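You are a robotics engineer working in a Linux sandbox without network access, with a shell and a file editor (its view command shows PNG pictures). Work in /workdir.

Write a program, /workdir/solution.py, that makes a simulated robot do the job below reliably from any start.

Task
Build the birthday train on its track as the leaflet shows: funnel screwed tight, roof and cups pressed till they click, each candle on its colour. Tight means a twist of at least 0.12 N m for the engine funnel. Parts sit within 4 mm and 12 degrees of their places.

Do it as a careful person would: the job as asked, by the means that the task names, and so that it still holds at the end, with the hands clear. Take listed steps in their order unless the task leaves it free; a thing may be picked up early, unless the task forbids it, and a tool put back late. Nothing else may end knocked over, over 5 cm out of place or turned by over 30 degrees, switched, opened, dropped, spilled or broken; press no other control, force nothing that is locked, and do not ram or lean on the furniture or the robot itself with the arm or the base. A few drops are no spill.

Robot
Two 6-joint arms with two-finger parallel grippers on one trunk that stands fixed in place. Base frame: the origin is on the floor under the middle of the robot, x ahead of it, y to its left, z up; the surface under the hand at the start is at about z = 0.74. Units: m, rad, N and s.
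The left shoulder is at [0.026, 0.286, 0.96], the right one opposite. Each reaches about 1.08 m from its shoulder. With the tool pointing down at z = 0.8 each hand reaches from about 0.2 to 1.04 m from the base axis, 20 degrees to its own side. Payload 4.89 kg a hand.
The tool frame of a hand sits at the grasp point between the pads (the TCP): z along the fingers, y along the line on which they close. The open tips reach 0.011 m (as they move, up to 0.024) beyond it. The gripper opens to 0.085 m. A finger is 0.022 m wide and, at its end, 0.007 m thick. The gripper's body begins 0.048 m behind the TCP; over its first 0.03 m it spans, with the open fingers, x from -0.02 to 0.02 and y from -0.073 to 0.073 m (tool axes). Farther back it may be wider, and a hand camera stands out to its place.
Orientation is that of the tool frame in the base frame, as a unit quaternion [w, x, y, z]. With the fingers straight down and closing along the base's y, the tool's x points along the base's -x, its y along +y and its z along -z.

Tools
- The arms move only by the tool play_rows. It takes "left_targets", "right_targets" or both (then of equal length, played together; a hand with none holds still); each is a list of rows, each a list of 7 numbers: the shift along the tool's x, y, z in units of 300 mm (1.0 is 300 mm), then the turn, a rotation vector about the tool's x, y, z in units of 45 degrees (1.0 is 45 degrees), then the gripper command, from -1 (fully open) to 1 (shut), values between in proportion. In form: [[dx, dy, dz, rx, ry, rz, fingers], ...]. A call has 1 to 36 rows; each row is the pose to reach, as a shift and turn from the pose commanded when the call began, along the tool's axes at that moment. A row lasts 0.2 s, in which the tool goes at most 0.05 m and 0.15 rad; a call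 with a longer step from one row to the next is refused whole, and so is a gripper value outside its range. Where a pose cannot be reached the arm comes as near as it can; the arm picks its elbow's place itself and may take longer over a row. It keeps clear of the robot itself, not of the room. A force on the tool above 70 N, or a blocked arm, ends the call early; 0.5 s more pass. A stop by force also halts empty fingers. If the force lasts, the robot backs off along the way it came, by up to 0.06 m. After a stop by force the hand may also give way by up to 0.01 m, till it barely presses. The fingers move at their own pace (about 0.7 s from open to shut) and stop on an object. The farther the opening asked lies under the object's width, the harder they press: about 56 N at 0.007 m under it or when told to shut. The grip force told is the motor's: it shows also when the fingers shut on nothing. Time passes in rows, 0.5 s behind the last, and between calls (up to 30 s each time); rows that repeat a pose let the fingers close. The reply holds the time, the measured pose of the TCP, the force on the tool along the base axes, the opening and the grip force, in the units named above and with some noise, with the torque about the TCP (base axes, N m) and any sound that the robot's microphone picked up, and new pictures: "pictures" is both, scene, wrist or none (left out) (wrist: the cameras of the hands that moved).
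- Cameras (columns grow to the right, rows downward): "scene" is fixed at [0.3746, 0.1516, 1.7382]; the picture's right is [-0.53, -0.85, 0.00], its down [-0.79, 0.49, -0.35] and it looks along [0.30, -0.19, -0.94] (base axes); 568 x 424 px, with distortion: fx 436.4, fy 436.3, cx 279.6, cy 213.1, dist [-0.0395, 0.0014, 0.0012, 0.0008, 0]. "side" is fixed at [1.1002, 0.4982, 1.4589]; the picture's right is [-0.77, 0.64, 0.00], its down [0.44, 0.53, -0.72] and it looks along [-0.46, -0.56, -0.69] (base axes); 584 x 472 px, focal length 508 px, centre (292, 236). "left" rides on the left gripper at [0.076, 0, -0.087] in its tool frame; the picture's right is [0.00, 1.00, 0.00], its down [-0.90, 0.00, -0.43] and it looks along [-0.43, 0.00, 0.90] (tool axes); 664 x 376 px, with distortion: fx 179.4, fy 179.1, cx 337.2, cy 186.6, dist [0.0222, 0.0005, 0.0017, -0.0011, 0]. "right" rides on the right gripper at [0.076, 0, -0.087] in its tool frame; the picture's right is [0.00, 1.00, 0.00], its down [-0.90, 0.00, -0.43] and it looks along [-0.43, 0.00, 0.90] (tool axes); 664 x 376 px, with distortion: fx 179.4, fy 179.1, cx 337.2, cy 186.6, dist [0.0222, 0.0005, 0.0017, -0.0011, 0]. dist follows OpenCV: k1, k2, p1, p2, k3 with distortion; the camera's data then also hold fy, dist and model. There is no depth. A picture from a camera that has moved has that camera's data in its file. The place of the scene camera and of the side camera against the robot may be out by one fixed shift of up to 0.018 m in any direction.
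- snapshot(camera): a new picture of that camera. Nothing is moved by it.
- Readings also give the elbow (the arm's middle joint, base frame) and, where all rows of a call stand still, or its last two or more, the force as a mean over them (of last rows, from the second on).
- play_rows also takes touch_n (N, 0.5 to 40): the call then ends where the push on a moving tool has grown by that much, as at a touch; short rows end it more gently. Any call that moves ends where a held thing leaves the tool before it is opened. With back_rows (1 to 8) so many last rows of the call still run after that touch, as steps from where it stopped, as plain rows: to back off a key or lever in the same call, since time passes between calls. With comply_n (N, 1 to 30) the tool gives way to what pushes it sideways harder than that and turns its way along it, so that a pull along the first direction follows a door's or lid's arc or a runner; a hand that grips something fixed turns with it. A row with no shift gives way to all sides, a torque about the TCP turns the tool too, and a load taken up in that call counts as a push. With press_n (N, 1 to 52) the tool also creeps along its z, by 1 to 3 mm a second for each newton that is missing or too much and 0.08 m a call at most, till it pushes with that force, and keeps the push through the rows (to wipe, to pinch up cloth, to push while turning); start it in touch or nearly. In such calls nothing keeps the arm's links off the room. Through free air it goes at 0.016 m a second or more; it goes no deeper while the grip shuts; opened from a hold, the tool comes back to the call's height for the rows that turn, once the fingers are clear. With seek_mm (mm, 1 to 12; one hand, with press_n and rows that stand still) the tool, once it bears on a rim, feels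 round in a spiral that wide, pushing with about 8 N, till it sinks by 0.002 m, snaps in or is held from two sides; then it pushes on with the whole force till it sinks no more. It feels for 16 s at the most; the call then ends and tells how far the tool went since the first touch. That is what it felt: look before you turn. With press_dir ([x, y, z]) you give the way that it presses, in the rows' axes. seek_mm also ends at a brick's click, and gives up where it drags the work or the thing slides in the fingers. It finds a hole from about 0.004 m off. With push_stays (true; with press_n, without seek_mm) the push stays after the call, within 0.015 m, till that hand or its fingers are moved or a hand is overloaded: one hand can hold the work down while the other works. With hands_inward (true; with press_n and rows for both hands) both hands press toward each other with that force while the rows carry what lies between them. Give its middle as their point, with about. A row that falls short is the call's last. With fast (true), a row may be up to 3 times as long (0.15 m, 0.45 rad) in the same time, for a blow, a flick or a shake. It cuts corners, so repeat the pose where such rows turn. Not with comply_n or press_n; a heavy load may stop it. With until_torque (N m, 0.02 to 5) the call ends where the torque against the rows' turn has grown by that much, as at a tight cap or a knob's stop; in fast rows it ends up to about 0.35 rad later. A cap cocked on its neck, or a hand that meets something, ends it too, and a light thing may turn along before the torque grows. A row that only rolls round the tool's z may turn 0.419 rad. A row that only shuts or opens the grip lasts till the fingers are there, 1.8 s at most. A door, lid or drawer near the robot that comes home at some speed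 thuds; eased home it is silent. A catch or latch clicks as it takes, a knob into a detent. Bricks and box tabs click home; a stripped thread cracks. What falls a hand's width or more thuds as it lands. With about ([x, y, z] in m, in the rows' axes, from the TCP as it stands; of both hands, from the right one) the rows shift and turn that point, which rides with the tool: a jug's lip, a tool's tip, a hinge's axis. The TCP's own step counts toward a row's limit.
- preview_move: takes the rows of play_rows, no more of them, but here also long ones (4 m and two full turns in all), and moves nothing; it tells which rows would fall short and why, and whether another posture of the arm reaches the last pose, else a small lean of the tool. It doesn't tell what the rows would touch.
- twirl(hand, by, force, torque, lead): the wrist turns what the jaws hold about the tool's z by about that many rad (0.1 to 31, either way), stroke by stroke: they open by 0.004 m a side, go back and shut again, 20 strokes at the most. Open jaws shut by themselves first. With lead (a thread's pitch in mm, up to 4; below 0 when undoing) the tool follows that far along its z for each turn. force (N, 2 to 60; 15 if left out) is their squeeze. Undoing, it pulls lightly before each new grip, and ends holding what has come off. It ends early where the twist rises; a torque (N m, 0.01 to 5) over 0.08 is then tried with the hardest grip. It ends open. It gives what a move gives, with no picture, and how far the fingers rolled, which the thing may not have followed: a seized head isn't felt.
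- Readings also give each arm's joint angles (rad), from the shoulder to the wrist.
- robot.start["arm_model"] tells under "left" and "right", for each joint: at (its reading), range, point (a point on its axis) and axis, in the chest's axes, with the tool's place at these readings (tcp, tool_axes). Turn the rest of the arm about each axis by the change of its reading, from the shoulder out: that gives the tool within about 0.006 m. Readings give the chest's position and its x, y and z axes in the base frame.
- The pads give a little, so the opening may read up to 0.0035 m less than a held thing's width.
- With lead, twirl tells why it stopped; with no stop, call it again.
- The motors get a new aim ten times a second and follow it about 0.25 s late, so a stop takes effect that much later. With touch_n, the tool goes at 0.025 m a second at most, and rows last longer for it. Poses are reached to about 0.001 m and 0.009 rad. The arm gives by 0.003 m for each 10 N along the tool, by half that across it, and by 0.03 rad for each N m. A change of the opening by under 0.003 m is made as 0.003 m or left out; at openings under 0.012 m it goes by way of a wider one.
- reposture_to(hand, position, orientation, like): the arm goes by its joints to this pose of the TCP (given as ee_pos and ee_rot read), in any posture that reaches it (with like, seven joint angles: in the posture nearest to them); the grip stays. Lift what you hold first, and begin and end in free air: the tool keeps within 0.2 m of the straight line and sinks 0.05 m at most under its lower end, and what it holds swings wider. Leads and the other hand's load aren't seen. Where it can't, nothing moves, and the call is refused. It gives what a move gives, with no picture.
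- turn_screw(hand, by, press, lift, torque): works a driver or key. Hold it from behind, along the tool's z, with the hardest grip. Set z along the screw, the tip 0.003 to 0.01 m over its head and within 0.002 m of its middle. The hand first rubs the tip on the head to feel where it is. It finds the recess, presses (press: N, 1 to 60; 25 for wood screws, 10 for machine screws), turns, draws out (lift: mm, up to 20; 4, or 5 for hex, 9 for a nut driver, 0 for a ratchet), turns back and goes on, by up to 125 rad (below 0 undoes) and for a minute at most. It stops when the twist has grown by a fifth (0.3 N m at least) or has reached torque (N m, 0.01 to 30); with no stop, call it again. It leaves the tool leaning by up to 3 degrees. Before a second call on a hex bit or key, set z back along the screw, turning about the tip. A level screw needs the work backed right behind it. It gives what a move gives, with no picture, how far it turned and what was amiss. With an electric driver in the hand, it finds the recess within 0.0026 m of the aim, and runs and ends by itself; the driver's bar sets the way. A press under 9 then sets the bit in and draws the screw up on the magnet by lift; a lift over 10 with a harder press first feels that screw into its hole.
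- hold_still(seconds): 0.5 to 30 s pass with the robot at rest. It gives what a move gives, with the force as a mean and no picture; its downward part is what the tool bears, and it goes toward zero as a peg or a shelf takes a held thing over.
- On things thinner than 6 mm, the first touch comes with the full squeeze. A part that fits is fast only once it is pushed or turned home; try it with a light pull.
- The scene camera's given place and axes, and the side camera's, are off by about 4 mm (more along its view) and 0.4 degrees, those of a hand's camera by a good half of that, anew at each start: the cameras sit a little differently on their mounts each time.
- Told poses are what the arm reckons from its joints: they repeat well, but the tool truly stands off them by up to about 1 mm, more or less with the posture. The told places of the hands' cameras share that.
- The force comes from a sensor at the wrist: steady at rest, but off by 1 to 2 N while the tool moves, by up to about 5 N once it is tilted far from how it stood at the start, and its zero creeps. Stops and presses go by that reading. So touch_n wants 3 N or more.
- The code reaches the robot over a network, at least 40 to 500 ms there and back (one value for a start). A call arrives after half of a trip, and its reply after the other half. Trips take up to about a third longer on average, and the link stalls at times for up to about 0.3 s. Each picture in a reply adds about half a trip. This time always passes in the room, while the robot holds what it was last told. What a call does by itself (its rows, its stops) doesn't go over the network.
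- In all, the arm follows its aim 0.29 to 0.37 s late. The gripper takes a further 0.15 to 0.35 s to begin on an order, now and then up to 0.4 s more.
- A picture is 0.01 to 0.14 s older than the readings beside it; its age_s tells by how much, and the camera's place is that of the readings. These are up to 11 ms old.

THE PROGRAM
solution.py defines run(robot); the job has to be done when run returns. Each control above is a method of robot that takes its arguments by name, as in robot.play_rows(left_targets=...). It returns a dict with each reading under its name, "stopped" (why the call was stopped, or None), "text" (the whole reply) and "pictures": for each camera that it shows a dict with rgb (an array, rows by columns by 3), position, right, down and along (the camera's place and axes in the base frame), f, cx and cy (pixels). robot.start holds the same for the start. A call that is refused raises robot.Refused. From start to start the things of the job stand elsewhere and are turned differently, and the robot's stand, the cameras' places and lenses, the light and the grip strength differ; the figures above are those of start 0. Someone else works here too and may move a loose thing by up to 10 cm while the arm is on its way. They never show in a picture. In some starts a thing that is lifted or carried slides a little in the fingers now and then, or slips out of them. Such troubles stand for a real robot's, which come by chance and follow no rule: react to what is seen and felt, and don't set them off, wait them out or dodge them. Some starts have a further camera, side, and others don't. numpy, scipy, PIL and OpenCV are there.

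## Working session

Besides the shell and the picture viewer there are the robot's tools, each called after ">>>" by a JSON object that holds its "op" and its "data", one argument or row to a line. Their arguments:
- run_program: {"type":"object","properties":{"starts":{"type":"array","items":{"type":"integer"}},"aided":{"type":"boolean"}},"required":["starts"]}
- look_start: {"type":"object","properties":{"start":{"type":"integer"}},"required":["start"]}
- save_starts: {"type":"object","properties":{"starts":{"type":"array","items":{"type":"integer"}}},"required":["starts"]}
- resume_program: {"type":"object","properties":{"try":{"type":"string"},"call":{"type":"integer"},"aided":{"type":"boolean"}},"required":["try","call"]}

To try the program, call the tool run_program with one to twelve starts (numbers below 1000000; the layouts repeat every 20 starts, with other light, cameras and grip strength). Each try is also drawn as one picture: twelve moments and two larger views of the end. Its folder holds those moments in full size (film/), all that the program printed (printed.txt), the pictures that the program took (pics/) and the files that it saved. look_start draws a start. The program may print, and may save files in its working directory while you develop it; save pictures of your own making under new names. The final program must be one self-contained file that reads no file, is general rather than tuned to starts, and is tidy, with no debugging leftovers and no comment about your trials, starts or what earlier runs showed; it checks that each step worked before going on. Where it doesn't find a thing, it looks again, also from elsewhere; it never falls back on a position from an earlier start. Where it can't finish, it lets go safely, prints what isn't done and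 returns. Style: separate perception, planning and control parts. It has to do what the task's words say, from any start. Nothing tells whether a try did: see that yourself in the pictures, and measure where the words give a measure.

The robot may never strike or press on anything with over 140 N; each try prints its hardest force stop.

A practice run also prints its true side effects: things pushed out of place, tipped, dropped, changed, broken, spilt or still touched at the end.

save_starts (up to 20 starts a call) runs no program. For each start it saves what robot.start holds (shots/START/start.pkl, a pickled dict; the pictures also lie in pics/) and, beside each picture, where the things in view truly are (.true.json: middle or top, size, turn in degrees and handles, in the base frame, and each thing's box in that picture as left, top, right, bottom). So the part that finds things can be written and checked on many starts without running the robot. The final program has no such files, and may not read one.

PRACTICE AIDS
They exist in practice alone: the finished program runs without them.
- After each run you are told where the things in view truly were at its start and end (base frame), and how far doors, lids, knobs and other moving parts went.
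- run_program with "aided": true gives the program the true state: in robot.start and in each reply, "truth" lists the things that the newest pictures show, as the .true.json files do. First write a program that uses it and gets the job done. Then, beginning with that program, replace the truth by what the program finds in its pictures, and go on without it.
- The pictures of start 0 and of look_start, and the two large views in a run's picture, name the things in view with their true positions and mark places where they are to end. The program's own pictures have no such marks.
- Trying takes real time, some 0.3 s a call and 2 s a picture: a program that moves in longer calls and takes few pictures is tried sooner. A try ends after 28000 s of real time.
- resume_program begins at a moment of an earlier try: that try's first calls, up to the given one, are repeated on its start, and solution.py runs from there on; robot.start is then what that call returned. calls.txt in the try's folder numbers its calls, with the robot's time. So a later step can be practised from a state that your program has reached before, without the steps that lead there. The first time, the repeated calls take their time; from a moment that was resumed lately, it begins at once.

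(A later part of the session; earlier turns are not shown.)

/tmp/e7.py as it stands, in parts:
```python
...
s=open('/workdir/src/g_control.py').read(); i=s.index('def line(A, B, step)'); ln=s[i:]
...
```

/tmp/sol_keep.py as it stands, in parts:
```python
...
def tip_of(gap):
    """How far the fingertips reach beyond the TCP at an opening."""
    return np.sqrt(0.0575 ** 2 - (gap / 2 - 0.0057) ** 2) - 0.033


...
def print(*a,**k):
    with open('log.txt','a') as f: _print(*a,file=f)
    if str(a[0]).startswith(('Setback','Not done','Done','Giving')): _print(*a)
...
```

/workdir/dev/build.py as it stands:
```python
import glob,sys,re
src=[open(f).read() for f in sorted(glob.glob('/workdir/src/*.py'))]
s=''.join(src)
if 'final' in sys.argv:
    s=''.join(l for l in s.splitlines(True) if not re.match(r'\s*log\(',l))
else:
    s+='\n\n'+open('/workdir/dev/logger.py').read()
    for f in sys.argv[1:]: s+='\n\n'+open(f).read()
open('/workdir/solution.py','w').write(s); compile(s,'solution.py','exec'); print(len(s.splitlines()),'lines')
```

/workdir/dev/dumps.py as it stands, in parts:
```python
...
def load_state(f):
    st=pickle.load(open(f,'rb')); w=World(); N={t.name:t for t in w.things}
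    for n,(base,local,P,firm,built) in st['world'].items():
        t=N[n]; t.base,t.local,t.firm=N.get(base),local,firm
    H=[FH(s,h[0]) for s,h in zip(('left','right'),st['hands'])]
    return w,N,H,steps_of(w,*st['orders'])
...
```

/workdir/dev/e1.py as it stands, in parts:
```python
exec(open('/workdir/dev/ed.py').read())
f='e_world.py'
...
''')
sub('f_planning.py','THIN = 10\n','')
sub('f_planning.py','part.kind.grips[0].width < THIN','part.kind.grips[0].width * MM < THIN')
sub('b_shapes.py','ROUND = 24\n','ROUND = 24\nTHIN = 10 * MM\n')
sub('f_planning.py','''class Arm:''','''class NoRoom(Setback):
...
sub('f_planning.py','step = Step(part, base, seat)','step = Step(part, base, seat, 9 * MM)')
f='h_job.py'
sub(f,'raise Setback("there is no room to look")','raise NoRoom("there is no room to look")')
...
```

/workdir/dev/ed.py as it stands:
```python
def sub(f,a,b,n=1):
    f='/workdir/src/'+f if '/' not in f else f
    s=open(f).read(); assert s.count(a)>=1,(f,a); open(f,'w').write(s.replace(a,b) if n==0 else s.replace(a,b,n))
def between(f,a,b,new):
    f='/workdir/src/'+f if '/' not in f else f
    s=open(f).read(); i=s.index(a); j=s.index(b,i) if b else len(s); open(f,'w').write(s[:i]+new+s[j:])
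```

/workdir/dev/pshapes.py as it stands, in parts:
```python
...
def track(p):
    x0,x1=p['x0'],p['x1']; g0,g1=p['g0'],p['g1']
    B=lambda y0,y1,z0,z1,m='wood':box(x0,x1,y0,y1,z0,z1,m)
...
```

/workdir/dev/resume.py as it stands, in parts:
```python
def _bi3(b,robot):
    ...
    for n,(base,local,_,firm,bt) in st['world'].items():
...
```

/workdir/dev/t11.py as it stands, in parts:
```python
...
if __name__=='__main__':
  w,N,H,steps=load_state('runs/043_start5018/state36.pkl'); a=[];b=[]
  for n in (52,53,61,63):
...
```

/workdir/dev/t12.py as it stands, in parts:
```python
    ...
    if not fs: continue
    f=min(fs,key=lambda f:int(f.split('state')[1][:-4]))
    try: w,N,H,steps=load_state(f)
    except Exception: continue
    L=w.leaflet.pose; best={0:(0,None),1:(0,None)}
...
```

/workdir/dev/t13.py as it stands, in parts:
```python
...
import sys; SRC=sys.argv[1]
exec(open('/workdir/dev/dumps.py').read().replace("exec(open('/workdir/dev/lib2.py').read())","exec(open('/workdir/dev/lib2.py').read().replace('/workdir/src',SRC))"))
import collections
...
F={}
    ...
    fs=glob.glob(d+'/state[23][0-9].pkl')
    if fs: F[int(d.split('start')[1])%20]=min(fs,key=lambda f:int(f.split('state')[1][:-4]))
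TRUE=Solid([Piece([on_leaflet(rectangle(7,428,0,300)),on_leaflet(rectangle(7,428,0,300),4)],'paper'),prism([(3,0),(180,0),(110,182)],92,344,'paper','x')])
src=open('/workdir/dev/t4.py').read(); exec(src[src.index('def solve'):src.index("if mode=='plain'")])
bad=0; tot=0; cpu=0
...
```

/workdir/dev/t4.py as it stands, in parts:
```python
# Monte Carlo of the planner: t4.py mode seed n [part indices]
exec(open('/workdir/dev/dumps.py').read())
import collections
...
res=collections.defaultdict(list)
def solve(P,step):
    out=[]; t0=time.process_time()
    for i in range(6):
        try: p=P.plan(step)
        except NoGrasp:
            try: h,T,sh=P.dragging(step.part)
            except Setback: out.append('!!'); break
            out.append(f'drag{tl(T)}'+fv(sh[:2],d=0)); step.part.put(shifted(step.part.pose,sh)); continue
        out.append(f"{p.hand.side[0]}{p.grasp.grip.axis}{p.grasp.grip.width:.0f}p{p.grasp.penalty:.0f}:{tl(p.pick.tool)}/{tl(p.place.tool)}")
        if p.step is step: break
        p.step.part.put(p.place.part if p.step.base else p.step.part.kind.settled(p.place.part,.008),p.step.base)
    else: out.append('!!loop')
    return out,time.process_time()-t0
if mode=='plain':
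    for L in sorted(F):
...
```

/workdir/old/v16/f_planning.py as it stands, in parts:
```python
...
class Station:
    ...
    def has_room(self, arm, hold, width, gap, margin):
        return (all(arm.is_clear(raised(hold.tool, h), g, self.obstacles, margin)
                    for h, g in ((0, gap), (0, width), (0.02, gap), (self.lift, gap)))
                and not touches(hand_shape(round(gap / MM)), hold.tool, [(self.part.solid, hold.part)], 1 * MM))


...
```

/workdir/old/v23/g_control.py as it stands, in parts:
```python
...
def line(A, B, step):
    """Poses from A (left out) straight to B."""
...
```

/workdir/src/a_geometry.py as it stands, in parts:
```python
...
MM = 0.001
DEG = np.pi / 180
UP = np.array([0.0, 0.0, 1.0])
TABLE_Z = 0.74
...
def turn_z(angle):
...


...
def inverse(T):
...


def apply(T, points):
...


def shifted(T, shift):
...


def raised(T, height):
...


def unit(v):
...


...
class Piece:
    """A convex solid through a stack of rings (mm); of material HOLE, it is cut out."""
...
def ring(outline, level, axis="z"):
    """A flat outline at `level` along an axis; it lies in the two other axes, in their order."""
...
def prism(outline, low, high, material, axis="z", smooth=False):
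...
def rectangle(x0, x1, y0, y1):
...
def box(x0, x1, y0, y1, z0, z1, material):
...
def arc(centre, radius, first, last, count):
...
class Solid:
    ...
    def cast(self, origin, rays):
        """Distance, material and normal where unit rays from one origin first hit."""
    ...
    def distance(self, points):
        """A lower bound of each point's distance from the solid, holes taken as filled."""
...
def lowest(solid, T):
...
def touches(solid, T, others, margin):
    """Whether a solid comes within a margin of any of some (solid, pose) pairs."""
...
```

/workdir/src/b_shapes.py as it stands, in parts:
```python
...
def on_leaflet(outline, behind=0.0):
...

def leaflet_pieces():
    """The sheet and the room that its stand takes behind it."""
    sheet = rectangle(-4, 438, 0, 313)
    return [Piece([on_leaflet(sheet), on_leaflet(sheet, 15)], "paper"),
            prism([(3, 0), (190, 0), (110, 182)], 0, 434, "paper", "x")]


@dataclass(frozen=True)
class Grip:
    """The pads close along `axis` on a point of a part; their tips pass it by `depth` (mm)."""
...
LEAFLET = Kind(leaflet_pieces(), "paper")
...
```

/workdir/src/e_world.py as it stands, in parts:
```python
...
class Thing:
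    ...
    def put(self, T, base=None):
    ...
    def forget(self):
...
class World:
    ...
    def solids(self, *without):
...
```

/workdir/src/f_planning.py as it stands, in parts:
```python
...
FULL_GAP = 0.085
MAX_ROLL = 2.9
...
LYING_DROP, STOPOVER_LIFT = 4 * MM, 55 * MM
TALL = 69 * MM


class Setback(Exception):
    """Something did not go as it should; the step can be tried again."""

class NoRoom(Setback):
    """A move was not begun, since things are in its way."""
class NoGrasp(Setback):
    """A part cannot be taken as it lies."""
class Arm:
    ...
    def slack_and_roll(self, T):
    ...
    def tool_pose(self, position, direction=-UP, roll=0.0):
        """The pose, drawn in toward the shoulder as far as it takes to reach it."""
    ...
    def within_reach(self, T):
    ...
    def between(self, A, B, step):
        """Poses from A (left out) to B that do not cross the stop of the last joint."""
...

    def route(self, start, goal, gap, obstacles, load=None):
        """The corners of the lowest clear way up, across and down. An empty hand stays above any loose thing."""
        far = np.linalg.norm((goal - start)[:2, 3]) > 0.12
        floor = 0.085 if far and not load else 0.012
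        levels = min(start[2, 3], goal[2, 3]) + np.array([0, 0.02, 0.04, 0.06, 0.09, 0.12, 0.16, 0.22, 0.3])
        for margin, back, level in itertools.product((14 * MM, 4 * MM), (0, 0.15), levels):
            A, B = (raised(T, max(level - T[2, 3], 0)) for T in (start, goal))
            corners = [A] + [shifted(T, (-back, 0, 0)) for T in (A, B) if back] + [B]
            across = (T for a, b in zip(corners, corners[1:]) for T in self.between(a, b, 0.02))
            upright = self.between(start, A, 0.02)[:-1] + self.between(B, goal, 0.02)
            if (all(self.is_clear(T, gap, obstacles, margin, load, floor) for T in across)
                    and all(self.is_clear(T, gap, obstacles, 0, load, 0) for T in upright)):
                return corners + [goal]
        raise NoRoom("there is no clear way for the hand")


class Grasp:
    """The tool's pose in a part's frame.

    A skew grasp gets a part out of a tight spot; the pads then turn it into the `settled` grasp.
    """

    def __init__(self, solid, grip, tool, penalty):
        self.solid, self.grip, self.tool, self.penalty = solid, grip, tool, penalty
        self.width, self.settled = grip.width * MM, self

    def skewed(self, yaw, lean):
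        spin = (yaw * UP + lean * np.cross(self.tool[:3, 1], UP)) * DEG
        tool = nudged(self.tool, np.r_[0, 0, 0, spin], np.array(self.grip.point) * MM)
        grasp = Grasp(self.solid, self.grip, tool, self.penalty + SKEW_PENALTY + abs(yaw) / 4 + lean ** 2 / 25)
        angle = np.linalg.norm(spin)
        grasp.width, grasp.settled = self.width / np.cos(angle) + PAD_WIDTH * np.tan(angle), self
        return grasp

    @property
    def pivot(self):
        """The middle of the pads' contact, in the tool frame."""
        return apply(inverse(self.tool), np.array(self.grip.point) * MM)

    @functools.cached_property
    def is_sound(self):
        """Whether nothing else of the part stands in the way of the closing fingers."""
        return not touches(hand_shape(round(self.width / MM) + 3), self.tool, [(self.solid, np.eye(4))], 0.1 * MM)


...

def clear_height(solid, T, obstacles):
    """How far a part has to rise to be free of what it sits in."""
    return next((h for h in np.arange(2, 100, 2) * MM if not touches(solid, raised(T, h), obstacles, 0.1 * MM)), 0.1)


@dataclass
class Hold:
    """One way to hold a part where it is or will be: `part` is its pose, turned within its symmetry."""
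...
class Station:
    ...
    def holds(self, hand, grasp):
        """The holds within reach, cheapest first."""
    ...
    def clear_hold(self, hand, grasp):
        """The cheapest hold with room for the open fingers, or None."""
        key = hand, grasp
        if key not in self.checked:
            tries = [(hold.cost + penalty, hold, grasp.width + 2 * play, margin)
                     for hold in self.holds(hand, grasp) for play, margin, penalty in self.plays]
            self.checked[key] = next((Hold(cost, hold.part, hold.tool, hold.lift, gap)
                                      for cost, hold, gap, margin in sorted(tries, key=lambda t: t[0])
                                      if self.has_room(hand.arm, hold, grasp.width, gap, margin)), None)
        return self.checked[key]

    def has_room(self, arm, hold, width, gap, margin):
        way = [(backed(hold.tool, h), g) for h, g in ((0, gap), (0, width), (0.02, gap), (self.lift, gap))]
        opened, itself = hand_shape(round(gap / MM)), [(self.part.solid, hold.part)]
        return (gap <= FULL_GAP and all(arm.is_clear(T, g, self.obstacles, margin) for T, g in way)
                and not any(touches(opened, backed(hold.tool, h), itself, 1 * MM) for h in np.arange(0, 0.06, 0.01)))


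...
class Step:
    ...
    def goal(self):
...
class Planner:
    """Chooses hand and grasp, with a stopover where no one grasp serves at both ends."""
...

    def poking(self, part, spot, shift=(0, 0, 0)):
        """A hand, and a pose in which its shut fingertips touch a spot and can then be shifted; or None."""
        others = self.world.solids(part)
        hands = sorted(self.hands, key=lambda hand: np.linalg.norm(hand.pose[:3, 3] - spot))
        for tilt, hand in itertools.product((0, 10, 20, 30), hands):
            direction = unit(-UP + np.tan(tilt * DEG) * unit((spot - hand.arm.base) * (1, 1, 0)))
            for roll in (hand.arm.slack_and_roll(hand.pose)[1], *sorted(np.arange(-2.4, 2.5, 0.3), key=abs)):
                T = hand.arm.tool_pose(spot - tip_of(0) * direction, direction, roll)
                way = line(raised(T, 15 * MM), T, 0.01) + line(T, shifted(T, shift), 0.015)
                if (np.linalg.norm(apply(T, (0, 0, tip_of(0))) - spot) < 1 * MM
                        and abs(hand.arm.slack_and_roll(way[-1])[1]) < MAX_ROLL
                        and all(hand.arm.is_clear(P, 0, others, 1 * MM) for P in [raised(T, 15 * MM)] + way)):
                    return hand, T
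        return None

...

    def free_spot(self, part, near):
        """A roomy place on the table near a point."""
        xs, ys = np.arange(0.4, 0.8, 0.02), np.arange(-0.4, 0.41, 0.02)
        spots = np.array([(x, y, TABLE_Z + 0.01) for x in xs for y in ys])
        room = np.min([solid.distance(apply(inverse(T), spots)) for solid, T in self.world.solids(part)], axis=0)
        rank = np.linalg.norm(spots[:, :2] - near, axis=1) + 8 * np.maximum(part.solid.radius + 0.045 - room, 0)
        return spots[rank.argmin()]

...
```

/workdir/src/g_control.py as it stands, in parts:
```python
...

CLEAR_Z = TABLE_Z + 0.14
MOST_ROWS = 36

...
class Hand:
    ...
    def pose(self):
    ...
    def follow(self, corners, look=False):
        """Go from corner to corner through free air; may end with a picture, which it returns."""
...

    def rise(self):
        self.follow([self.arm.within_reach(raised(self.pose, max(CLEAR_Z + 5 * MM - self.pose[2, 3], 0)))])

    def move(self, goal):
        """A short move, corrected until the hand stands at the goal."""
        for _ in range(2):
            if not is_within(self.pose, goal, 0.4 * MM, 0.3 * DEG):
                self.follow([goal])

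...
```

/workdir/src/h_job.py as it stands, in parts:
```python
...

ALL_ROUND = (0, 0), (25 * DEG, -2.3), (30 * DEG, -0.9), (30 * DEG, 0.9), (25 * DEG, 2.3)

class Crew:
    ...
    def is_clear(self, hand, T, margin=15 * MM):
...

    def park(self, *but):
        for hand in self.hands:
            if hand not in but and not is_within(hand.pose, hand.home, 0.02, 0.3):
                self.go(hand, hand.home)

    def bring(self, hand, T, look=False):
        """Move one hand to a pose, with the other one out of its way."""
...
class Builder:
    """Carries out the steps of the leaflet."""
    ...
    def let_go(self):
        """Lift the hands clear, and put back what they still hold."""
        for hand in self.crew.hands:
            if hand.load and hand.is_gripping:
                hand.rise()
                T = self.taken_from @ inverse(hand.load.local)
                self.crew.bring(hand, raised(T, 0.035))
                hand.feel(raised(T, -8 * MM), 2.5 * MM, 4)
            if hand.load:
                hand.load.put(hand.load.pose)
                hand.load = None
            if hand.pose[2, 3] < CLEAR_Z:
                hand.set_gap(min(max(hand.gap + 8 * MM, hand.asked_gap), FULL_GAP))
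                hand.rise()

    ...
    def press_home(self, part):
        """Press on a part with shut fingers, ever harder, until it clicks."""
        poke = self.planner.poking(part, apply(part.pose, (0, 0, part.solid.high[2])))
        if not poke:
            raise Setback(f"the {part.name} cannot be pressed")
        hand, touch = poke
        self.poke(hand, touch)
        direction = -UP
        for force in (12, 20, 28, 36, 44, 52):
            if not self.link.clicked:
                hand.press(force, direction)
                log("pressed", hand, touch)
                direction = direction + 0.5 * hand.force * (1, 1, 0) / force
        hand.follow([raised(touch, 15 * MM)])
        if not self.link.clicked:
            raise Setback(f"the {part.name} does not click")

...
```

```bash
cd /workdir && export OMP_NUM_THREADS=1 && grep -n "rise()\|poking\|CLEAR_Z" src/*.py dev/drops.py dev/t4.py | cut -c1-150 && python - <<'E'
exec(open('/workdir/dev/ed.py').read())
between('b_shapes.py','def leaflet_pieces','@dataclass(frozen=True)','''def leaflet_pieces():
    """The sheet, with some room round it, on its stand: a thin plate, and a prop behind the middle."""
    sheet = rectangle(0, 435, 0, 313)
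    return [Piece([on_leaflet(sheet), on_leaflet(sheet, 15)], "paper"),
            box(7, 428, 0, 191, -3, -1.5, "paper"),
            prism([(3, 0), (190, 0), (110, 182)], 85, 350, "paper", "x")]


''')
between('f_planning.py','    def poking(','    def free_spot','''    def pokes(self, part, spot):
        """The hands and poses in which shut fingertips can touch a spot of a part, the most upright first."""
        others = self.world.solids(part)
        hands = sorted(self.hands, key=lambda hand: np.linalg.norm(hand.pose[:3, 3] - spot))
        for (tilt, aside), hand in itertools.product(POKE_LEANS, hands):
            outward = turn_z(aside * DEG) @ unit((spot - hand.arm.base) * (1, 1, 0))
            direction = unit(-UP + np.tan(tilt * DEG) * outward)
            for roll in (hand.arm.slack_and_roll(hand.pose)[1], *sorted(np.arange(-2.4, 2.5, 0.3), key=abs)):
                T = hand.arm.tool_pose(spot - tip_of(0) * direction, direction, roll)
                if (np.linalg.norm(apply(T, (0, 0, tip_of(0))) - spot) < 1 * MM and abs(roll) < MAX_ROLL
                        and all(hand.arm.is_clear(raised(T, h * MM), 0, others, 1 * MM) for h in (0, 8, 15))):
                    yield hand, T

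    def dragging(self, part):
        """A hand, its pose on top of a part, and the shift that drags the part to where there is more room."""
        solid, others = part.solid, self.world.solids(part)
        points = apply(part.pose, solid.outline)
        middle = points.mean(0)
        self.tight_spots.append(middle)

        def merit(shift):
            room = np.min([other.distance(apply(inverse(T), points[::5] + shift)) for other, T in others], axis=0)
            far = np.linalg.norm((middle + shift)[:2] - (0.55, 0))
            tried = np.exp(-np.linalg.norm(self.tight_spots - (middle + shift), axis=1) / 0.01).sum()
            return np.minimum(room, 0.06).mean() - 0.05 * far - 0.02 * np.linalg.norm(shift) - 0.02 * tried

        def is_free(shift):
            return not touches(solid, shifted(part.pose, shift), others, -2 * MM)

        def can_follow(hand, T, shift):
            way = line(T, shifted(T, shift), 0.015)
            return (abs(hand.arm.slack_and_roll(way[-1])[1]) < MAX_ROLL
                    and all(hand.arm.is_clear(P, 0, others, 1 * MM) for P in way[::-1]))

        directions = [turn_z(angle * DEG) @ self.world.track.pose[:3, 0] for angle in range(0, 360, 5)]
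        shifts = [shift for direction in directions
                  for shift in itertools.takewhile(is_free, np.outer(np.arange(0.01, 0.3, 0.01), direction))]
        shifts = sorted(shifts, key=merit, reverse=True)[:200]
        for aside in POKE_SPOTS if lowest(solid, part.pose) < TABLE_Z + 4 * MM else ():
            pokes = list(self.pokes(part, top_of(solid, part.pose, middle + aside)))
            for shift, (hand, T) in itertools.product(shifts, pokes):
                if can_follow(hand, T, shift):
                    return hand, T, shift
        raise Setback(f"the {part.name} can be neither grasped nor dragged")

''')
sub('f_planning.py','TALL = 69 * MM\n','''TALL = 69 * MM
# How shut fingers may lean as they touch a part (tilt and bearing, in degrees), and where, from its middle.
POKE_LEANS = [(0, 0), (10, 0), (20, 0), (30, 0), *itertools.product((20, 30), (-45, 45, -90, 90))]
POKE_SPOTS = [np.zeros(3), *ring(arc((0, 0), 9 * MM, 0, 300, 6), 0)]
''')
sub('f_planning.py','@dataclass\nclass Hold:','''def top_of(solid, T, spot):
    """The point over a spot at which shut fingertips that come from above meet a solid."""
    rays = unit(ring(np.mgrid[-10:11:2, -10:11:2].reshape(2, -1).T * MM, -1))
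    return spot + (1 - solid.cast(apply(inverse(T), spot + UP), rays @ T[:3, :3])[0].min()) * UP


@dataclass
class Hold:''')
between('f_planning.py','    def route(','class Grasp:','''    def route(self, start, goal, gap, obstacles, load=None):
        """The corners of the lowest clear way up, across and down. An empty hand stays above any loose thing.

        Where something overhangs, the hand goes up and down along its own axis.
        """
        far = np.linalg.norm((goal - start)[:2, 3]) > 0.12
        floor = 0.085 if far and not load else 0.012
        levels = min(start[2, 3], goal[2, 3]) + np.array([0, 0.02, 0.04, 0.06, 0.09, 0.12, 0.16, 0.22, 0.3])
        for lift, margin, back, level in itertools.product((raised, drawn), (14 * MM, 4 * MM), (0, 0.15), levels):
            A, B = (lift(T, max(level - T[2, 3], 0)) for T in (start, goal))
            corners = [A] + [shifted(T, (-back, 0, 0)) for T in (A, B) if back] + [B]
            across = (T for a, b in zip(corners, corners[1:]) for T in self.between(a, b, 0.02))
            upright = self.between(start, A, 0.02)[:-1] + self.between(B, goal, 0.02)
            if (all(self.is_clear(T, gap, obstacles, margin, load, floor) for T in across)
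                    and all(self.is_clear(T, gap, obstacles, 0, load, 0) for T in upright)):
                return corners + [goal]
        raise NoRoom("there is no clear way for the hand")


''')
sub('f_planning.py','def clear_height','''def drawn(tool, height):
    """A tool pose drawn up by some height, along its own axis."""
    return shifted(tool, height * tool[:3, 2] / tool[2, 2])


def clear_height''')
between('g_control.py','    def rise(self):','    def move(','')
sub('g_control.py','CLEAR_Z = TABLE_Z + 0.14\n','')
sub('h_job.py','ALL_ROUND =','CLEAR_Z = TABLE_Z + 0.14\nALL_ROUND =')
sub('h_job.py','    def park(self','''    def rise(self, hand):
        """Lift a hand above the things, or as far as it can go if it is under the leaflet."""
        leaflet = [(solid, T) for solid, T in self.world.solids()
                   if solid is LEAFLET.solid and not touches(hand.shape, hand.pose, [(solid, T)], 0)]
        top = hand.arm.within_reach(raised(hand.pose, max(CLEAR_Z + 5 * MM - hand.pose[2, 3], 0)))
        way = itertools.takewhile(lambda T: not touches(hand.shape, T, leaflet, 0), line(hand.pose, top, 0.01))
        hand.follow(list(way)[-1:])

    def park(self''')
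sub('h_job.py','hand.rise()','self.crew.rise(hand)',0)
sub('h_job.py','''poke = self.planner.poking(part, apply(part.pose, (0, 0, part.solid.high[2])))''','''poke = next(self.planner.pokes(part, apply(part.pose, (0, 0, part.solid.high[2]))), None)''')
E
cat > dev/t9.py <<'E'
exec(open('/workdir/dev/dumps.py').read())
src=open('/workdir/dev/t4.py').read(); exec(src[src.index('def solve'):src.index("if mode=='plain'")])
c=np.array([1.037,.167,.757])
for a in range(0,180,30):
    w,N,H,steps=load_state('runs/043_start5018/state36.pkl'); P=Planner(w,H); s=steps[1]; t=s.part
    if a==0: print('start',solve(P,s))
    T=pose((0,0,.74),turn_z(a*DEG))@t.kind.rests[1]; T=shifted(T,(c-apply(T,t.solid.centre))*(1,1,0)); t.put(T)
    print(a,top_of(t.solid,T,t.middle),solve(P,s),flush=True)
E
python dev/t9.py
```

```text
src/f_planning.py:332:    def poking(self, part, spot, shift=(0, 0, 0)):
src/f_planning.py:369:                if poke := self.poking(part, spot, shift):
src/g_control.py:7:CLEAR_Z = TABLE_Z + 0.14
src/g_control.py:112:        self.follow([self.arm.within_reach(raised(self.pose, max(CLEAR_Z + 5 * MM - self.pose[2, 3], 0)))])
src/h_job.py:276:                hand.rise()
src/h_job.py:283:            if hand.pose[2, 3] < CLEAR_Z:
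src/h_job.py:285:                hand.rise()
src/h_job.py:430:        hand.rise()
src/h_job.py:434:        poke = self.planner.poking(part, apply(part.pose, (0, 0, part.solid.high[2])))
start (['ly34p0:14/10', 'ly34p0:0/0'], 0.6857714)
0 [1.037 0.167 0.774] (['drag30(-41 57)', 'ly34p2:19/10', 'ly34p0:50/40'], 4.4321339790000005)
30 [1.037 0.167 0.774] (['drag30(-46 53)', 'ly34p2:16/0', 'ly34p0:50/40'], 4.472263218999999)
60 [1.037 0.167 0.774] (['drag30(-46 53)', 'ly34p2:16/0', 'ly34p0:40/50'], 4.152094289000001)
90 [1.037 0.167 0.774] (['drag30(-46 53)', 'ly34p0:50/40', 'ly34p0:0/0'], 3.0127338690000016)
120 [1.037 0.167 0.774] (['ly34p0:50/40'], 0.13979100999999972)
150 [1.037 0.167 0.774] (['drag30(-1 70)', 'ly34p0:30/60'], 2.894618499)
```

```bash
cd /workdir && export OMP_NUM_THREADS=1 && cat > dev/st.py <<'E'
STATE='/workdir/runs/043_start5018/state36.pkl'
E
cat > dev/lost.py <<'E'
_bi4=Builder.__init__
def _bi5(b,robot): _bi4(b,robot); b.world.cab.forget()
Builder.__init__=_bi5
_wt0=Builder.work_through
def _wt1(s):
    s.steps=s.steps[:2]; _wt0(s); raise Setback('end of practice')
Builder.work_through=_wt1
E
python dev/build.py dev/st.py dev/resume.py dev/lost.py; (python dev/t13.py /workdir/src 1 250 > /tmp/mc_new1.txt 2>&1 &)
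```

```text
2554 lines
```

>>> {"op": "resume_program", "data": {
  "try": "042_start5018",
  "call": 47
}}

```text
start 5018: the program ran to its end; ended at 268 s after 44 calls; force stops 0; side effects: none; picture: runs/044_start5018/film.png
truly, at the start (base frame, m): train track middle [0.789, -0.133, 0.759], turned -89.0 degrees; engine chassis middle [0.632, 0.223, 0.774], turned 153.0 degrees; engine boiler middle [0.487, 0.282, 0.758], turned 69.0 degrees; engine cab middle [0.982, 0.192, 0.76], turned 161.0 degrees; train wagon middle [0.496, 0.095, 0.754], turned -60.0 degrees; birthday candle middle [0.798, -0.424, 0.78], turned -88.0 degrees; train wagon middle [0.498, -0.13, 0.754], turned 66.0 degrees; birthday candle middle [0.714, -0.426, 0.78], turned -88.0 degrees; train wagon middle [0.465, -0.016, 0.754], turned 162.0 degrees; birthday candle middle [0.84, -0.423, 0.78], turned -88.0 degrees; train wagon middle [0.666, -0.12, 0.754], turned 64.0 degrees; birthday candle middle [0.756, -0.425, 0.78], turned -88.0 degrees; sun figure middle [0.775, 0.23, 0.791], turned -92.0 degrees; number figure middle [0.773, 0.166, 0.791], turned -92.0 degrees; engine funnel middle [0.978, 0.306, 0.754], turned 59.0 degrees; cab roof middle [0.862, 0.25, 0.747], turned -86.0 degrees
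truly, at the end (base frame, m): train track middle [0.789, -0.134, 0.759], turned -89.0 degrees; engine chassis middle [0.77, 0.028, 0.785], turned -89.0 degrees; engine boiler middle [0.487, 0.282, 0.758], turned 69.0 degrees; engine cab middle [0.771, -0.004, 0.793], turned -88.0 degrees; train wagon middle [0.496, 0.095, 0.754], turned -60.0 degrees; birthday candle middle [0.798, -0.424, 0.78], turned -88.0 degrees; train wagon middle [0.498, -0.13, 0.754], turned 66.0 degrees; birthday candle middle [0.714, -0.426, 0.78], turned -88.0 degrees; train wagon middle [0.465, -0.016, 0.754], turned 162.0 degrees; birthday candle middle [0.84, -0.423, 0.78], turned -88.0 degrees; train wagon middle [0.666, -0.12, 0.754], turned 64.0 degrees; birthday candle middle [0.756, -0.425, 0.78], turned -88.0 degrees; sun figure middle [0.775, 0.23, 0.791], turned -92.0 degrees; number figure middle [0.773, 0.166, 0.791], turned -92.0 degrees; engine funnel middle [0.978, 0.306, 0.754], turned 59.0 degrees; cab roof middle [0.862, 0.25, 0.747], turned -86.0 degrees
Giving up: Setback('end of practice')
Done: the train is built
```

```bash
cd /workdir && cut -c1-190 runs/044_start5018/log.txt; cat /tmp/mc_new1.txt | cut -c1-200
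```

```text
  t 134.6 cpu 1 call 36
    spot (1.030 0.179 0.757) 0.449
    spot (1.077 0.148 0.751) 0.028
    spot (1.030 0.179 0.757) 0.484
    spot (1.007 0.192 0.800) 0.043
  anyhow cab 5 1.69/0.90 up0.04 1.27/0.63 up-0.05 0.98/0.33 up1.00 0.97/0.40 up-1.00 0.92/0.38 up0.99 (1.037 0.167 0.760) cpu 10
-- cab seen True *m0.94(-0.10 0.61 -1.05)(0.65 -0.42 0.45) m0.94 (1.022 0.181 0.757)
  grip left y tilt 40 gap 33.9 F (-0.4 -1.1 -1.8) N 54.8 STOPOVER
  inhand *m0.84(0.57 -0.03 -0.39)(-0.04 0.17 0.11) gap 33.9
  felt (-0.04 -0.52 -3.69)(-0.35 0.24 -0.02) F (-0.5 -0.5 3.1) M [-0.26, -0.09, -0.04] gap 33.9 stopped in row 25 (left hand): touch
  placed cab m0.97  (-0.61 -0.22 -3.12)(0.27 -2.67 -0.44) 
    spot (0.580 0.157 0.759) 0.496
    spot (0.580 0.156 0.758) 0.495
  anyhow cab 5 1.76/0.91 up-0.01 1.22/0.58 up0.01 0.69/0.24 up0.33 0.67/0.16 up1.00 0.55/0.22 up0.24 (0.580 0.161 0.757) cpu 27
-- cab seen True m0.91 *m0.92(-0.26 0.76 0.42)(-0.53 0.22 0.32) (0.580 0.141 0.757)
  grip left y tilt 50 gap 33.9 F (-0.8 0.2 -2.3) N 55.1 
  inhand m0.64(-0.11 -0.22 -0.15)(-0.15 0.28 0.00) m0.66(-0.10 -0.22 -0.24)(-0.14 0.20 -0.01) *m0.78(-0.30 -0.19 1.01)(-0.21 2.19 0.03) gap 33.9
  target True m0.77(0.32 -0.39 -0.54)(0.18 -0.12 0.94)
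  felt (0.26 -0.18 0.26)(0.04 0.01 0.25) F (-0.4 -2.2 0.0) M [0.3, -0.16, 0.21] gap 33.9 stopped in row 27 (left hand): touch
  placed cab m0.91  (0.35 0.14 -0.22)(-0.40 -0.04 0.34) 
Giving up: Setback('end of practice')
Done: the train is built
```

View /workdir/runs/044_start5018/film.png

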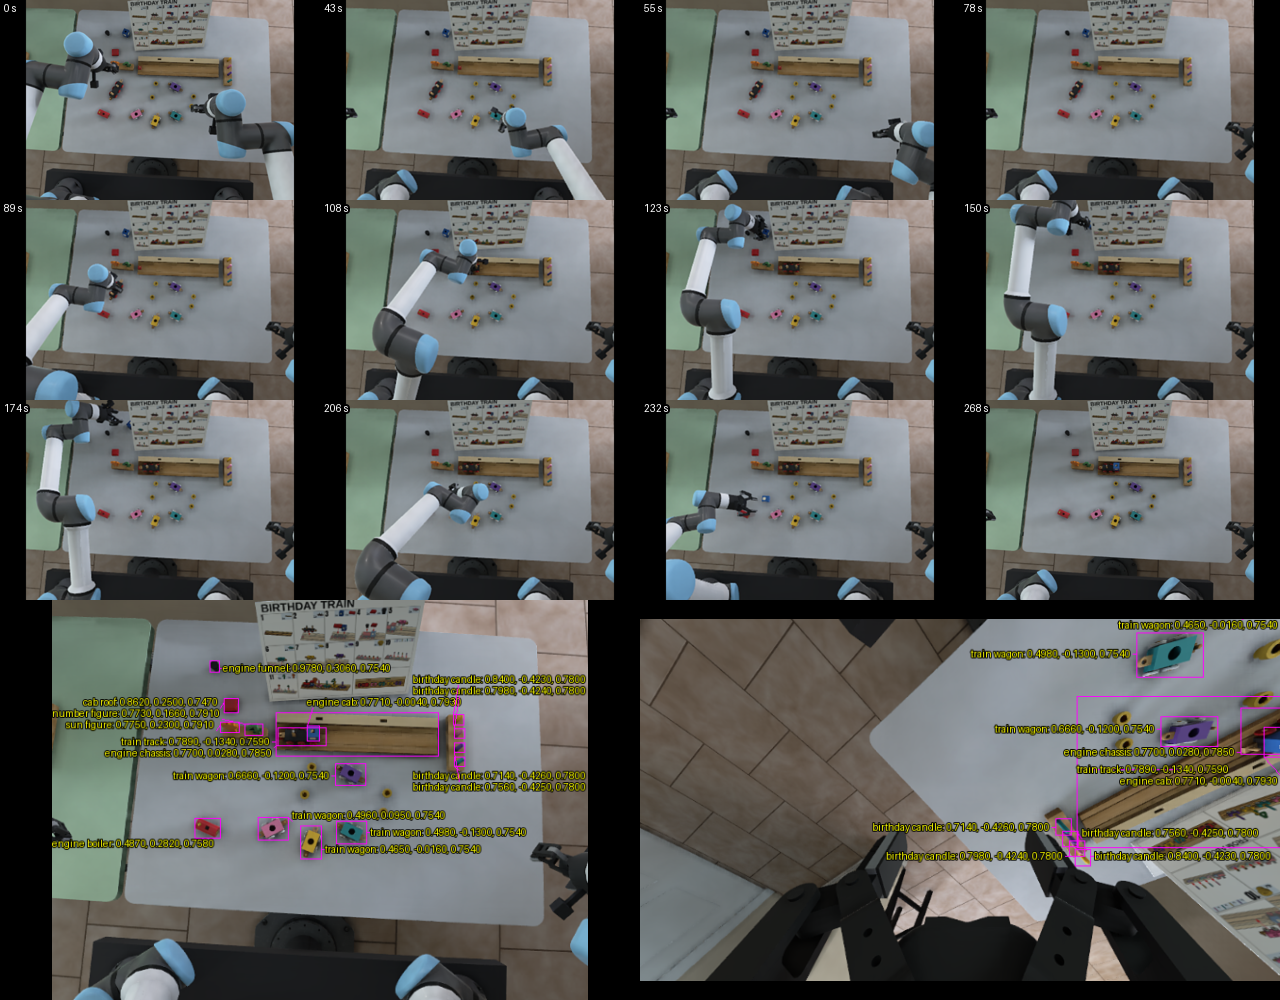

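```bash
cd /workdir && export OMP_NUM_THREADS=1 && python dev/build.py final >/dev/null && cp solution.py /tmp/final_b.py && cp old/final_a.py solution.py && timeout 500 python dev/t4.py plain 0 0 2>&1 | cut -c1-220; python dev/t13.py /workdir/src 2 250 20 218 | cut -c1-220
```

```text
0 3 ['cab ly34p0:10/10', 'number ly8p0:30/30']
1 1 ['number ly8p0:10/10']
2 27 ['cup 1 ry27p0:10/0>ry27p0:0/0', 'number ry8p0:10/10']
3 1 ['number ly8p0:10/10>ry8p0:0/0']
4 1 ['pink candle ry12p0:10/10', 'number ly8p0:20/20']
5 2 ['number ly8p0:0/0>ry8p0:0/0', 'sun ly8p0:10/10']
6 2 ['cab ly34p0:10/10', 'funnel ly26p0:20/20>ly26p0:0/0', 'roof ly42p1:10/10', 'number ly8p0:10/10>ry8p0:10/10', 'sun lx49p2:20/20']
7 1 ['roof ly42p1:0/0', 'number ly8p0:30/30']
8 2 ['cup 1 ry27p4:10/10', 'pink candle ry12p0:10/10', 'number ly8p0:30/30', 'sun ly8p0:10/10']
9 1 ['number ly8p0:30/30']
10 1 []
11 1 ['number ly8p0:0/0>ry8p0:30/30']
12 1 ['number ry8p0:10/10']
13 1 []
14 2 ['chassis ly10p2:10/10', 'cab ry34p0:10/10', 'boiler ly33p0:10/10', 'roof ly42p1:10/10', 'pink wagon ry47p0:30/30>ry47p0:0/0', 'number ly8p0:10/10>ry8p0:0/0', 'sun lx49p2:30/30']
15 2 ['teal wagon lx56p3:10/10']
16 1 ['number ly8p0:10/10']
17 1 ['boiler ly33p0:10/10', 'purple wagon ry34p2:10/10', 'number ly8p0:20/20']
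18 2 ['cab ly34p0:14/10>ly34p0:0/0', 'funnel ly26p0:10/10>ly26p0:0/0', 'number ry8p0:10/10']
19 1 ['number ly8p0:20/20']
ok 20 L 6 funnel 1 leaf [-0.014  0.019] track [-0.075  0.127] [1.008 0.167 0.751] ['drag20(12 69)', 'ly26p4:22/7', 'ly26p4:40/40', 'ly26p0:0/0'] 11
FAIL 218 L 4 cup 4 0 leaf [0.421 0.078] track [0.476 0.175] [ 1.012 -0.225  0.749] ['!!'] 3
total 2 bad 1 cpu 7.1
```

```bash
cd /workdir && export OMP_NUM_THREADS=1 && python - <<'E'
exec(open('/workdir/dev/ed.py').read())
sub('f_planning.py','POKE_LEANS = [(0, 0), (10, 0), (20, 0), (30, 0), *itertools.product((20, 30), (-45, 45, -90, 90))]','POKE_LEANS = [(0, 0), (10, 0), *itertools.product((20, 30, 45), (0, -45, 45, -90, 90))]')
sub('f_planning.py',"        for (tilt, aside), hand in itertools.product(POKE_LEANS, hands):\n            outward = turn_z(aside * DEG)","        for (tilt, bearing), hand in itertools.product(POKE_LEANS, hands):\n            outward = turn_z(bearing * DEG)")
E
grep -n -A8 "def poke(self" src/h_job.py; python dev/t13.py /workdir/src 2 250 218 | cut -c1-220; cat > /tmp/l2.py <<'E'
import sys; SRC=sys.argv[1]
exec(open('/workdir/dev/dumps.py').read().replace("exec(open('/workdir/dev/lib2.py').read())","exec(open('/workdir/dev/lib2.py').read().replace('/workdir/src',SRC))"))
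src=open('/workdir/dev/t4.py').read(); exec(src[src.index('def solve'):src.index("if mode=='plain'")]); exec(src[src.index('F={}'):src.index('res=')])
w,N,H,steps=load_state(F[2]); P=Planner(w,H); print(F[2],[c.middle.round(3) for c in w.cups])
for s in steps[:9]: s.part.put(s.goal(),s.base)
print(solve(P,steps[9]))
E
python /tmp/l2.py /workdir/old/v25src; cat /tmp/mc_new1.txt | cut -c1-200
```

```text
423:    def poke(self, hand, touch):
424-        """Lower the shut fingertips until they touch."""
425-        hand.set_gap(0)
426-        self.crew.bring(hand, raised(touch, 8 * MM))
427-        hand.move(raised(touch, 8 * MM))
428-        hand.feel(raised(touch, -3 * MM), 2.5 * MM, 4)
429-        log("felt", hand, touch)
430-
431-    def drag(self, part):
FAIL 218 L 4 cup 4 0 leaf [0.421 0.078] track [0.476 0.175] [ 1.012 -0.225  0.749] ['!!'] 4
total 1 bad 1 cpu 3.8
runs/026_start62/state28.pkl [array([ 0.643, -0.077,  0.749]), array([ 0.643, -0.077,  0.749]), array([ 0.644, -0.183,  0.749]), array([ 0.446, -0.215,  0.749])]
(['ry27p0:10/0', 'ry27p0:0/0'], 26.512296272)
```

```bash
cd /workdir && export OMP_NUM_THREADS=1 && grep -n "TABLE_AREA =" src/*.py; python - <<'E'
exec(open('/workdir/dev/ed.py').read())
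sub('f_planning.py','''                     for hold in self.holds(hand, grasp) for play, margin, penalty in self.plays]''','''                     for hold in self.holds(hand, grasp) for play, margin, penalty in self.plays
                     if grasp.width + 2 * play <= FULL_GAP]''')
sub('f_planning.py','return (gap <= FULL_GAP and all(arm.is_clear','return (all(arm.is_clear')
sub('h_job.py','''        self.crew.bring(hand, raised(touch, 8 * MM))
        hand.move(raised(touch, 8 * MM))''','''        self.crew.bring(hand, raised(touch, 12 * MM))
        hand.move(raised(touch, 12 * MM))''')
s=open('/workdir/dev/t13.py').read()
s=s.replace("    if fs: F[int(d.split('start')[1])%20]=min(fs,key=lambda f:int(f.split('state')[1][:-4]))","    if fs:\n        f=min(fs,key=lambda f:int(f.split('state')[1][:-4]))\n        with contextlib.suppress(KeyError): load_state(f); F[int(d.split('start')[1])%20]=f")
open('/workdir/dev/t13.py','w').write(s)
E
cat > /tmp/l3.py <<'E'
exec(open('/workdir/dev/dumps.py').read())
src=open('/workdir/dev/t4.py').read(); exec(src[src.index('F={}'):src.index('res=')])
for L in sorted(F):
    try: w,N,H,steps=load_state(F[L])
    except KeyError: continue
    I=inverse(w.leaflet.pose); near=[(t.name,*(apply(I,t.middle)[:2]*1000).round().astype(int).tolist()) for t in w.things if t.known and t.kind.grips and t.base is None and apply(I,t.middle)[1]>-.02]
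    print(L,'rear x',apply(w.leaflet.pose,[(0,.191,0),(.43,.191,0)])[:,0].round(3),'z %.4f'%w.leaflet.pose[2,3],near)
E
python /tmp/l3.py; cat /tmp/mc_new1.txt | cut -c1-200
```

```text
src/c_vision.py:33:TABLE_AREA = (0.25, -0.70), (1.20, 0.60)
0 rear x [1.057 1.12 ] z 0.7425 [('cab', -42, 93)]
1 rear x [1.014 1.029] z 0.7409 [('boiler', -185, -7)]
2 rear x [1.071 1.05 ] z 0.7406 []
3 rear x [1.05  1.082] z 0.7437 []
4 rear x [1.123 1.126] z 0.7425 [('cup 4', 472, -2)]
5 rear x [1.111 1.106] z 0.7436 []
6 rear x [1.18  1.222] z 0.7429 [('funnel', -66, 44)]
7 rear x [1.107 1.067] z 0.7403 [('cup 4', 496, 55)]
8 rear x [1.124 1.115] z 0.7420 []
9 rear x [1.064 1.07 ] z 0.7435 [('cab', -211, 36)]
10 rear x [1.053 1.058] z 0.7421 []
11 rear x [1.111 1.114] z 0.7449 [('boiler', -174, 43)]
12 rear x [1.112 1.11 ] z 0.7434 [('cab', -90, 16)]
13 rear x [1.049 1.032] z 0.7461 []
14 rear x [1.227 1.185] z 0.7425 [('pink wagon', 557, 99)]
15 rear x [1.022 1.066] z 0.7440 [('cup 4', 576, 31)]
16 rear x [1.088 1.089] z 0.7422 []
17 rear x [1.117 1.098] z 0.7423 [('boiler', -79, 63)]
18 rear x [1.068 1.126] z 0.7422 [('cab', -38, 109), ('roof', -113, -2), ('funnel', -152, 120)]
19 rear x [1.084 1.068] z 0.7402 [('roof', -143, 65)]
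FAIL 83 L 8 sun 1 leaf [-0.171  0.074] track [-0.047  0.187] [1.014 0.298 0.744] ['drag30(58 -15)', 'drag30(18 -47)', 'drag30(0 -30)', 'drag30(-32 116)', 'drag20(-164 74)', 'lx20p8:40/50', '!!loop'] 1
```

```bash
cd /workdir && export OMP_NUM_THREADS=1 && python - <<'E'
exec(open('/workdir/dev/ed.py').read())
sub('f_planning.py','''        """A hand, its pose on top of a part, and the shift that drags the part to where there is more room."""
        solid, others = part.solid, self.world.solids(part)
        points = apply(part.pose, solid.outline)
        middle = points.mean(0)
''','''        """A hand, its pose on top of a part, and the shift that drags the part to where there is more room.

        The table is only known to reach as far out as the leaflet's stand.
        """
        solid, others = part.solid, self.world.solids(part)
        points = apply(part.pose, solid.outline)
        middle = points.mean(0)
        outward = max(apply(self.world.leaflet.pose, LEAFLET.solid.vertices)[:, 0].max() - 0.03 - middle[0], 0)
''')
sub('f_planning.py','return not touches(solid, shifted(part.pose, shift), others, -2 * MM)','return shift[0] <= outward and not touches(solid, shifted(part.pose, shift), others, -2 * MM)')
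E
cat > dev/nograsp.py <<'E'
_pl=Planner.plan; _once=[1]
def _pl2(s,step):
    if _once: _once.pop(); raise NoGrasp('practice')
    return _pl(s,step)
Planner.plan=_pl2
E
python dev/build.py dev/st.py dev/resume.py dev/lost.py dev/nograsp.py
```

```text
2566 lines
```

>>> {"op": "resume_program", "data": {
  "try": "042_start5018",
  "call": 47
}}

```text
start 5018: the program ran to its end; ended at 302 s after 56 calls; force stops 0; side effects: none; picture: runs/045_start5018/film.png
truly, at the start (base frame, m): train track middle [0.789, -0.133, 0.759], turned -89.0 degrees; engine chassis middle [0.632, 0.223, 0.774], turned 153.0 degrees; engine boiler middle [0.487, 0.282, 0.758], turned 69.0 degrees; engine cab middle [0.982, 0.192, 0.76], turned 161.0 degrees; train wagon middle [0.496, 0.095, 0.754], turned -60.0 degrees; birthday candle middle [0.798, -0.424, 0.78], turned -88.0 degrees; train wagon middle [0.498, -0.13, 0.754], turned 66.0 degrees; birthday candle middle [0.714, -0.426, 0.78], turned -88.0 degrees; train wagon middle [0.465, -0.016, 0.754], turned 162.0 degrees; birthday candle middle [0.84, -0.423, 0.78], turned -88.0 degrees; train wagon middle [0.666, -0.12, 0.754], turned 64.0 degrees; birthday candle middle [0.756, -0.425, 0.78], turned -88.0 degrees; sun figure middle [0.775, 0.23, 0.791], turned -92.0 degrees; number figure middle [0.773, 0.166, 0.791], turned -92.0 degrees; engine funnel middle [0.978, 0.306, 0.754], turned 59.0 degrees; cab roof middle [0.862, 0.25, 0.747], turned -86.0 degrees
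truly, at the end (base frame, m): train track middle [0.789, -0.134, 0.759], turned -89.0 degrees; engine chassis middle [0.77, 0.028, 0.785], turned -88.0 degrees; engine boiler middle [0.487, 0.282, 0.758], turned 69.0 degrees; engine cab middle [0.771, -0.004, 0.793], turned -88.0 degrees; train wagon middle [0.496, 0.095, 0.754], turned -60.0 degrees; birthday candle middle [0.798, -0.424, 0.78], turned -88.0 degrees; train wagon middle [0.498, -0.13, 0.754], turned 66.0 degrees; birthday candle middle [0.714, -0.426, 0.78], turned -88.0 degrees; train wagon middle [0.465, -0.016, 0.754], turned 162.0 degrees; birthday candle middle [0.84, -0.423, 0.78], turned -88.0 degrees; train wagon middle [0.666, -0.12, 0.754], turned 64.0 degrees; birthday candle middle [0.756, -0.425, 0.78], turned -88.0 degrees; sun figure middle [0.775, 0.23, 0.791], turned -92.0 degrees; number figure middle [0.773, 0.166, 0.791], turned -92.0 degrees; engine funnel middle [0.978, 0.306, 0.754], turned 59.0 degrees; cab roof middle [0.862, 0.25, 0.747], turned -86.0 degrees
Giving up: Setback('end of practice')
Done: the train is built
```

```bash
cd /workdir && cut -c1-190 runs/045_start5018/log.txt; cat /tmp/mc_new1.txt | cut -c1-200
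```

```text
  t 134.6 cpu 1 call 36
    spot (1.030 0.179 0.758) 0.446
    spot (1.077 0.148 0.751) 0.028
    spot (1.005 0.196 0.801) 0.016
    spot (1.030 0.179 0.757) 0.476
    spot (1.007 0.193 0.800) 0.044
  anyhow cab 5 1.71/0.91 up0.04 1.28/0.64 up-0.06 1.01/0.44 up-1.00 1.01/0.35 up1.00 0.93/0.37 up1.00 (1.037 0.167 0.760) cpu 9
  felt (-0.09 0.23 5.19)(0.16 0.15 0.14) F (-0.6 -1.4 -1.0) M [0.07, -0.16, 0.16] gap 0.0 stopped in row 6 (left hand): touch
  drag by (-1 70 -0)
  dragged (0.13 -1.76 3.65)(-0.14 -0.27 0.01) F (-0.6 -4.5 6.9) M [-0.09, -0.3, 0.18] gap 0.0 
    spot (1.034 0.235 0.758) 0.603
    spot (1.011 0.254 0.801) 0.066
    spot (1.072 0.210 0.746) 0.046
    spot (1.034 0.236 0.757) 0.592
    spot (1.013 0.251 0.800) 0.058
    spot (1.076 0.217 0.746) 0.017
  anyhow cab 5 1.63/0.82 up0.00 1.27/0.62 up-0.00 1.07/0.39 up1.00 1.03/0.45 up-1.00 0.97/0.39 up1.00 (1.037 0.232 0.758) cpu 20
-- cab seen True m0.93 *m0.93(-0.67 0.10 0.45)(0.54 1.97 -0.03) (1.022 0.247 0.757)
  grip left y tilt 30 gap 33.9 F (-0.9 -1.1 -1.4) N 55.2 STOPOVER
  inhand m0.77(0.32 -0.18 0.25)(-0.23 -0.19 0.01) m0.77(0.20 -0.18 0.38)(-0.22 -0.24 0.01) *m0.89(-0.96 -0.17 0.81)(-0.22 -2.51 0.05) gap 33.9
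  felt (-0.42 -0.03 -4.42)(0.23 -0.32 -0.40) F (-0.3 -0.2 2.2) M [-0.22, -0.09, -0.05] gap 33.9 stopped in row 25 (left hand): touch
  placed cab m0.97  (-0.95 -0.30 -3.29)(-0.03 -0.48 -0.80) 
    spot (0.581 0.196 0.759) 0.512
    spot (0.580 0.196 0.758) 0.504
  anyhow cab 5 1.75/0.90 up-0.01 1.21/0.57 up0.00 0.75/0.30 up0.04 0.62/0.22 up-0.91 0.61/0.10 up1.00 (0.580 0.201 0.757) cpu 35
-- cab seen True *m0.91(0.09 0.44 0.60)(-0.50 0.34 -0.08) m0.90 (0.580 0.181 0.757)
  grip left y tilt 50 gap 33.9 F (-0.1 0.6 -1.9) N 54.7 
  inhand *m0.68(-0.07 -0.14 -0.02)(-0.03 0.11 -0.09) m0.67(-0.06 -0.14 -0.05)(-0.02 0.10 -0.09) m0.78(-0.28 -0.12 1.12)(-0.06 1.92 -0.06) gap 33.9
  target True m0.75(0.23 -0.41 -0.51)(0.02 -0.19 0.83)
  felt (0.14 -0.30 -0.01)(-0.09 -0.10 -0.30) F (-1.3 -2.4 -0.4) M [0.34, -0.19, 0.22] gap 33.9 stopped in row 27 (left hand): touch
  placed cab m0.85  (-0.08 0.03 -0.46)(-0.47 0.53 -0.03) 
Giving up: Setback('end of practice')
Done: the train is built
FAIL 83 L 8 sun 1 leaf [-0.171  0.074] track [-0.047  0.187] [1.014 0.298 0.744] ['drag30(58 -15)', 'drag30(18 -47)', 'drag30(0 -30)', 'drag30(-32 116)', 'drag20(-164 74)', 'lx20p8:40/50', '!!loop'] 1
```

```bash
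cd /workdir && export OMP_NUM_THREADS=1 && cp old/final_a.py solution.py; pkill -f t13.py; (python dev/t13.py /workdir/src 5 220 > /tmp/mc_new1.txt 2>&1 &) ; (sh -c 'EDGE=1 python dev/t13.py /workdir/src 3 60 > /tmp/mc_e_new.txt 2>&1; EDGE=1 python dev/t13.py /workdir/old/v25src 3 60 > /tmp/mc_e_old.txt 2>&1' &) ; for i in $(seq 200); do pgrep -f t13.py >/dev/null || break; sleep 10; done; for f in /tmp/mc_new1.txt /tmp/mc_e_new.txt; do echo $f; grep -v '^ok' $f | cut -c1-170; done; tail -1 /tmp/mc_e_old.txt
```

```text
Still running in the background as job /tmp/bash_jobs.1000/7cf16ec09e39 (pid 13715).
```

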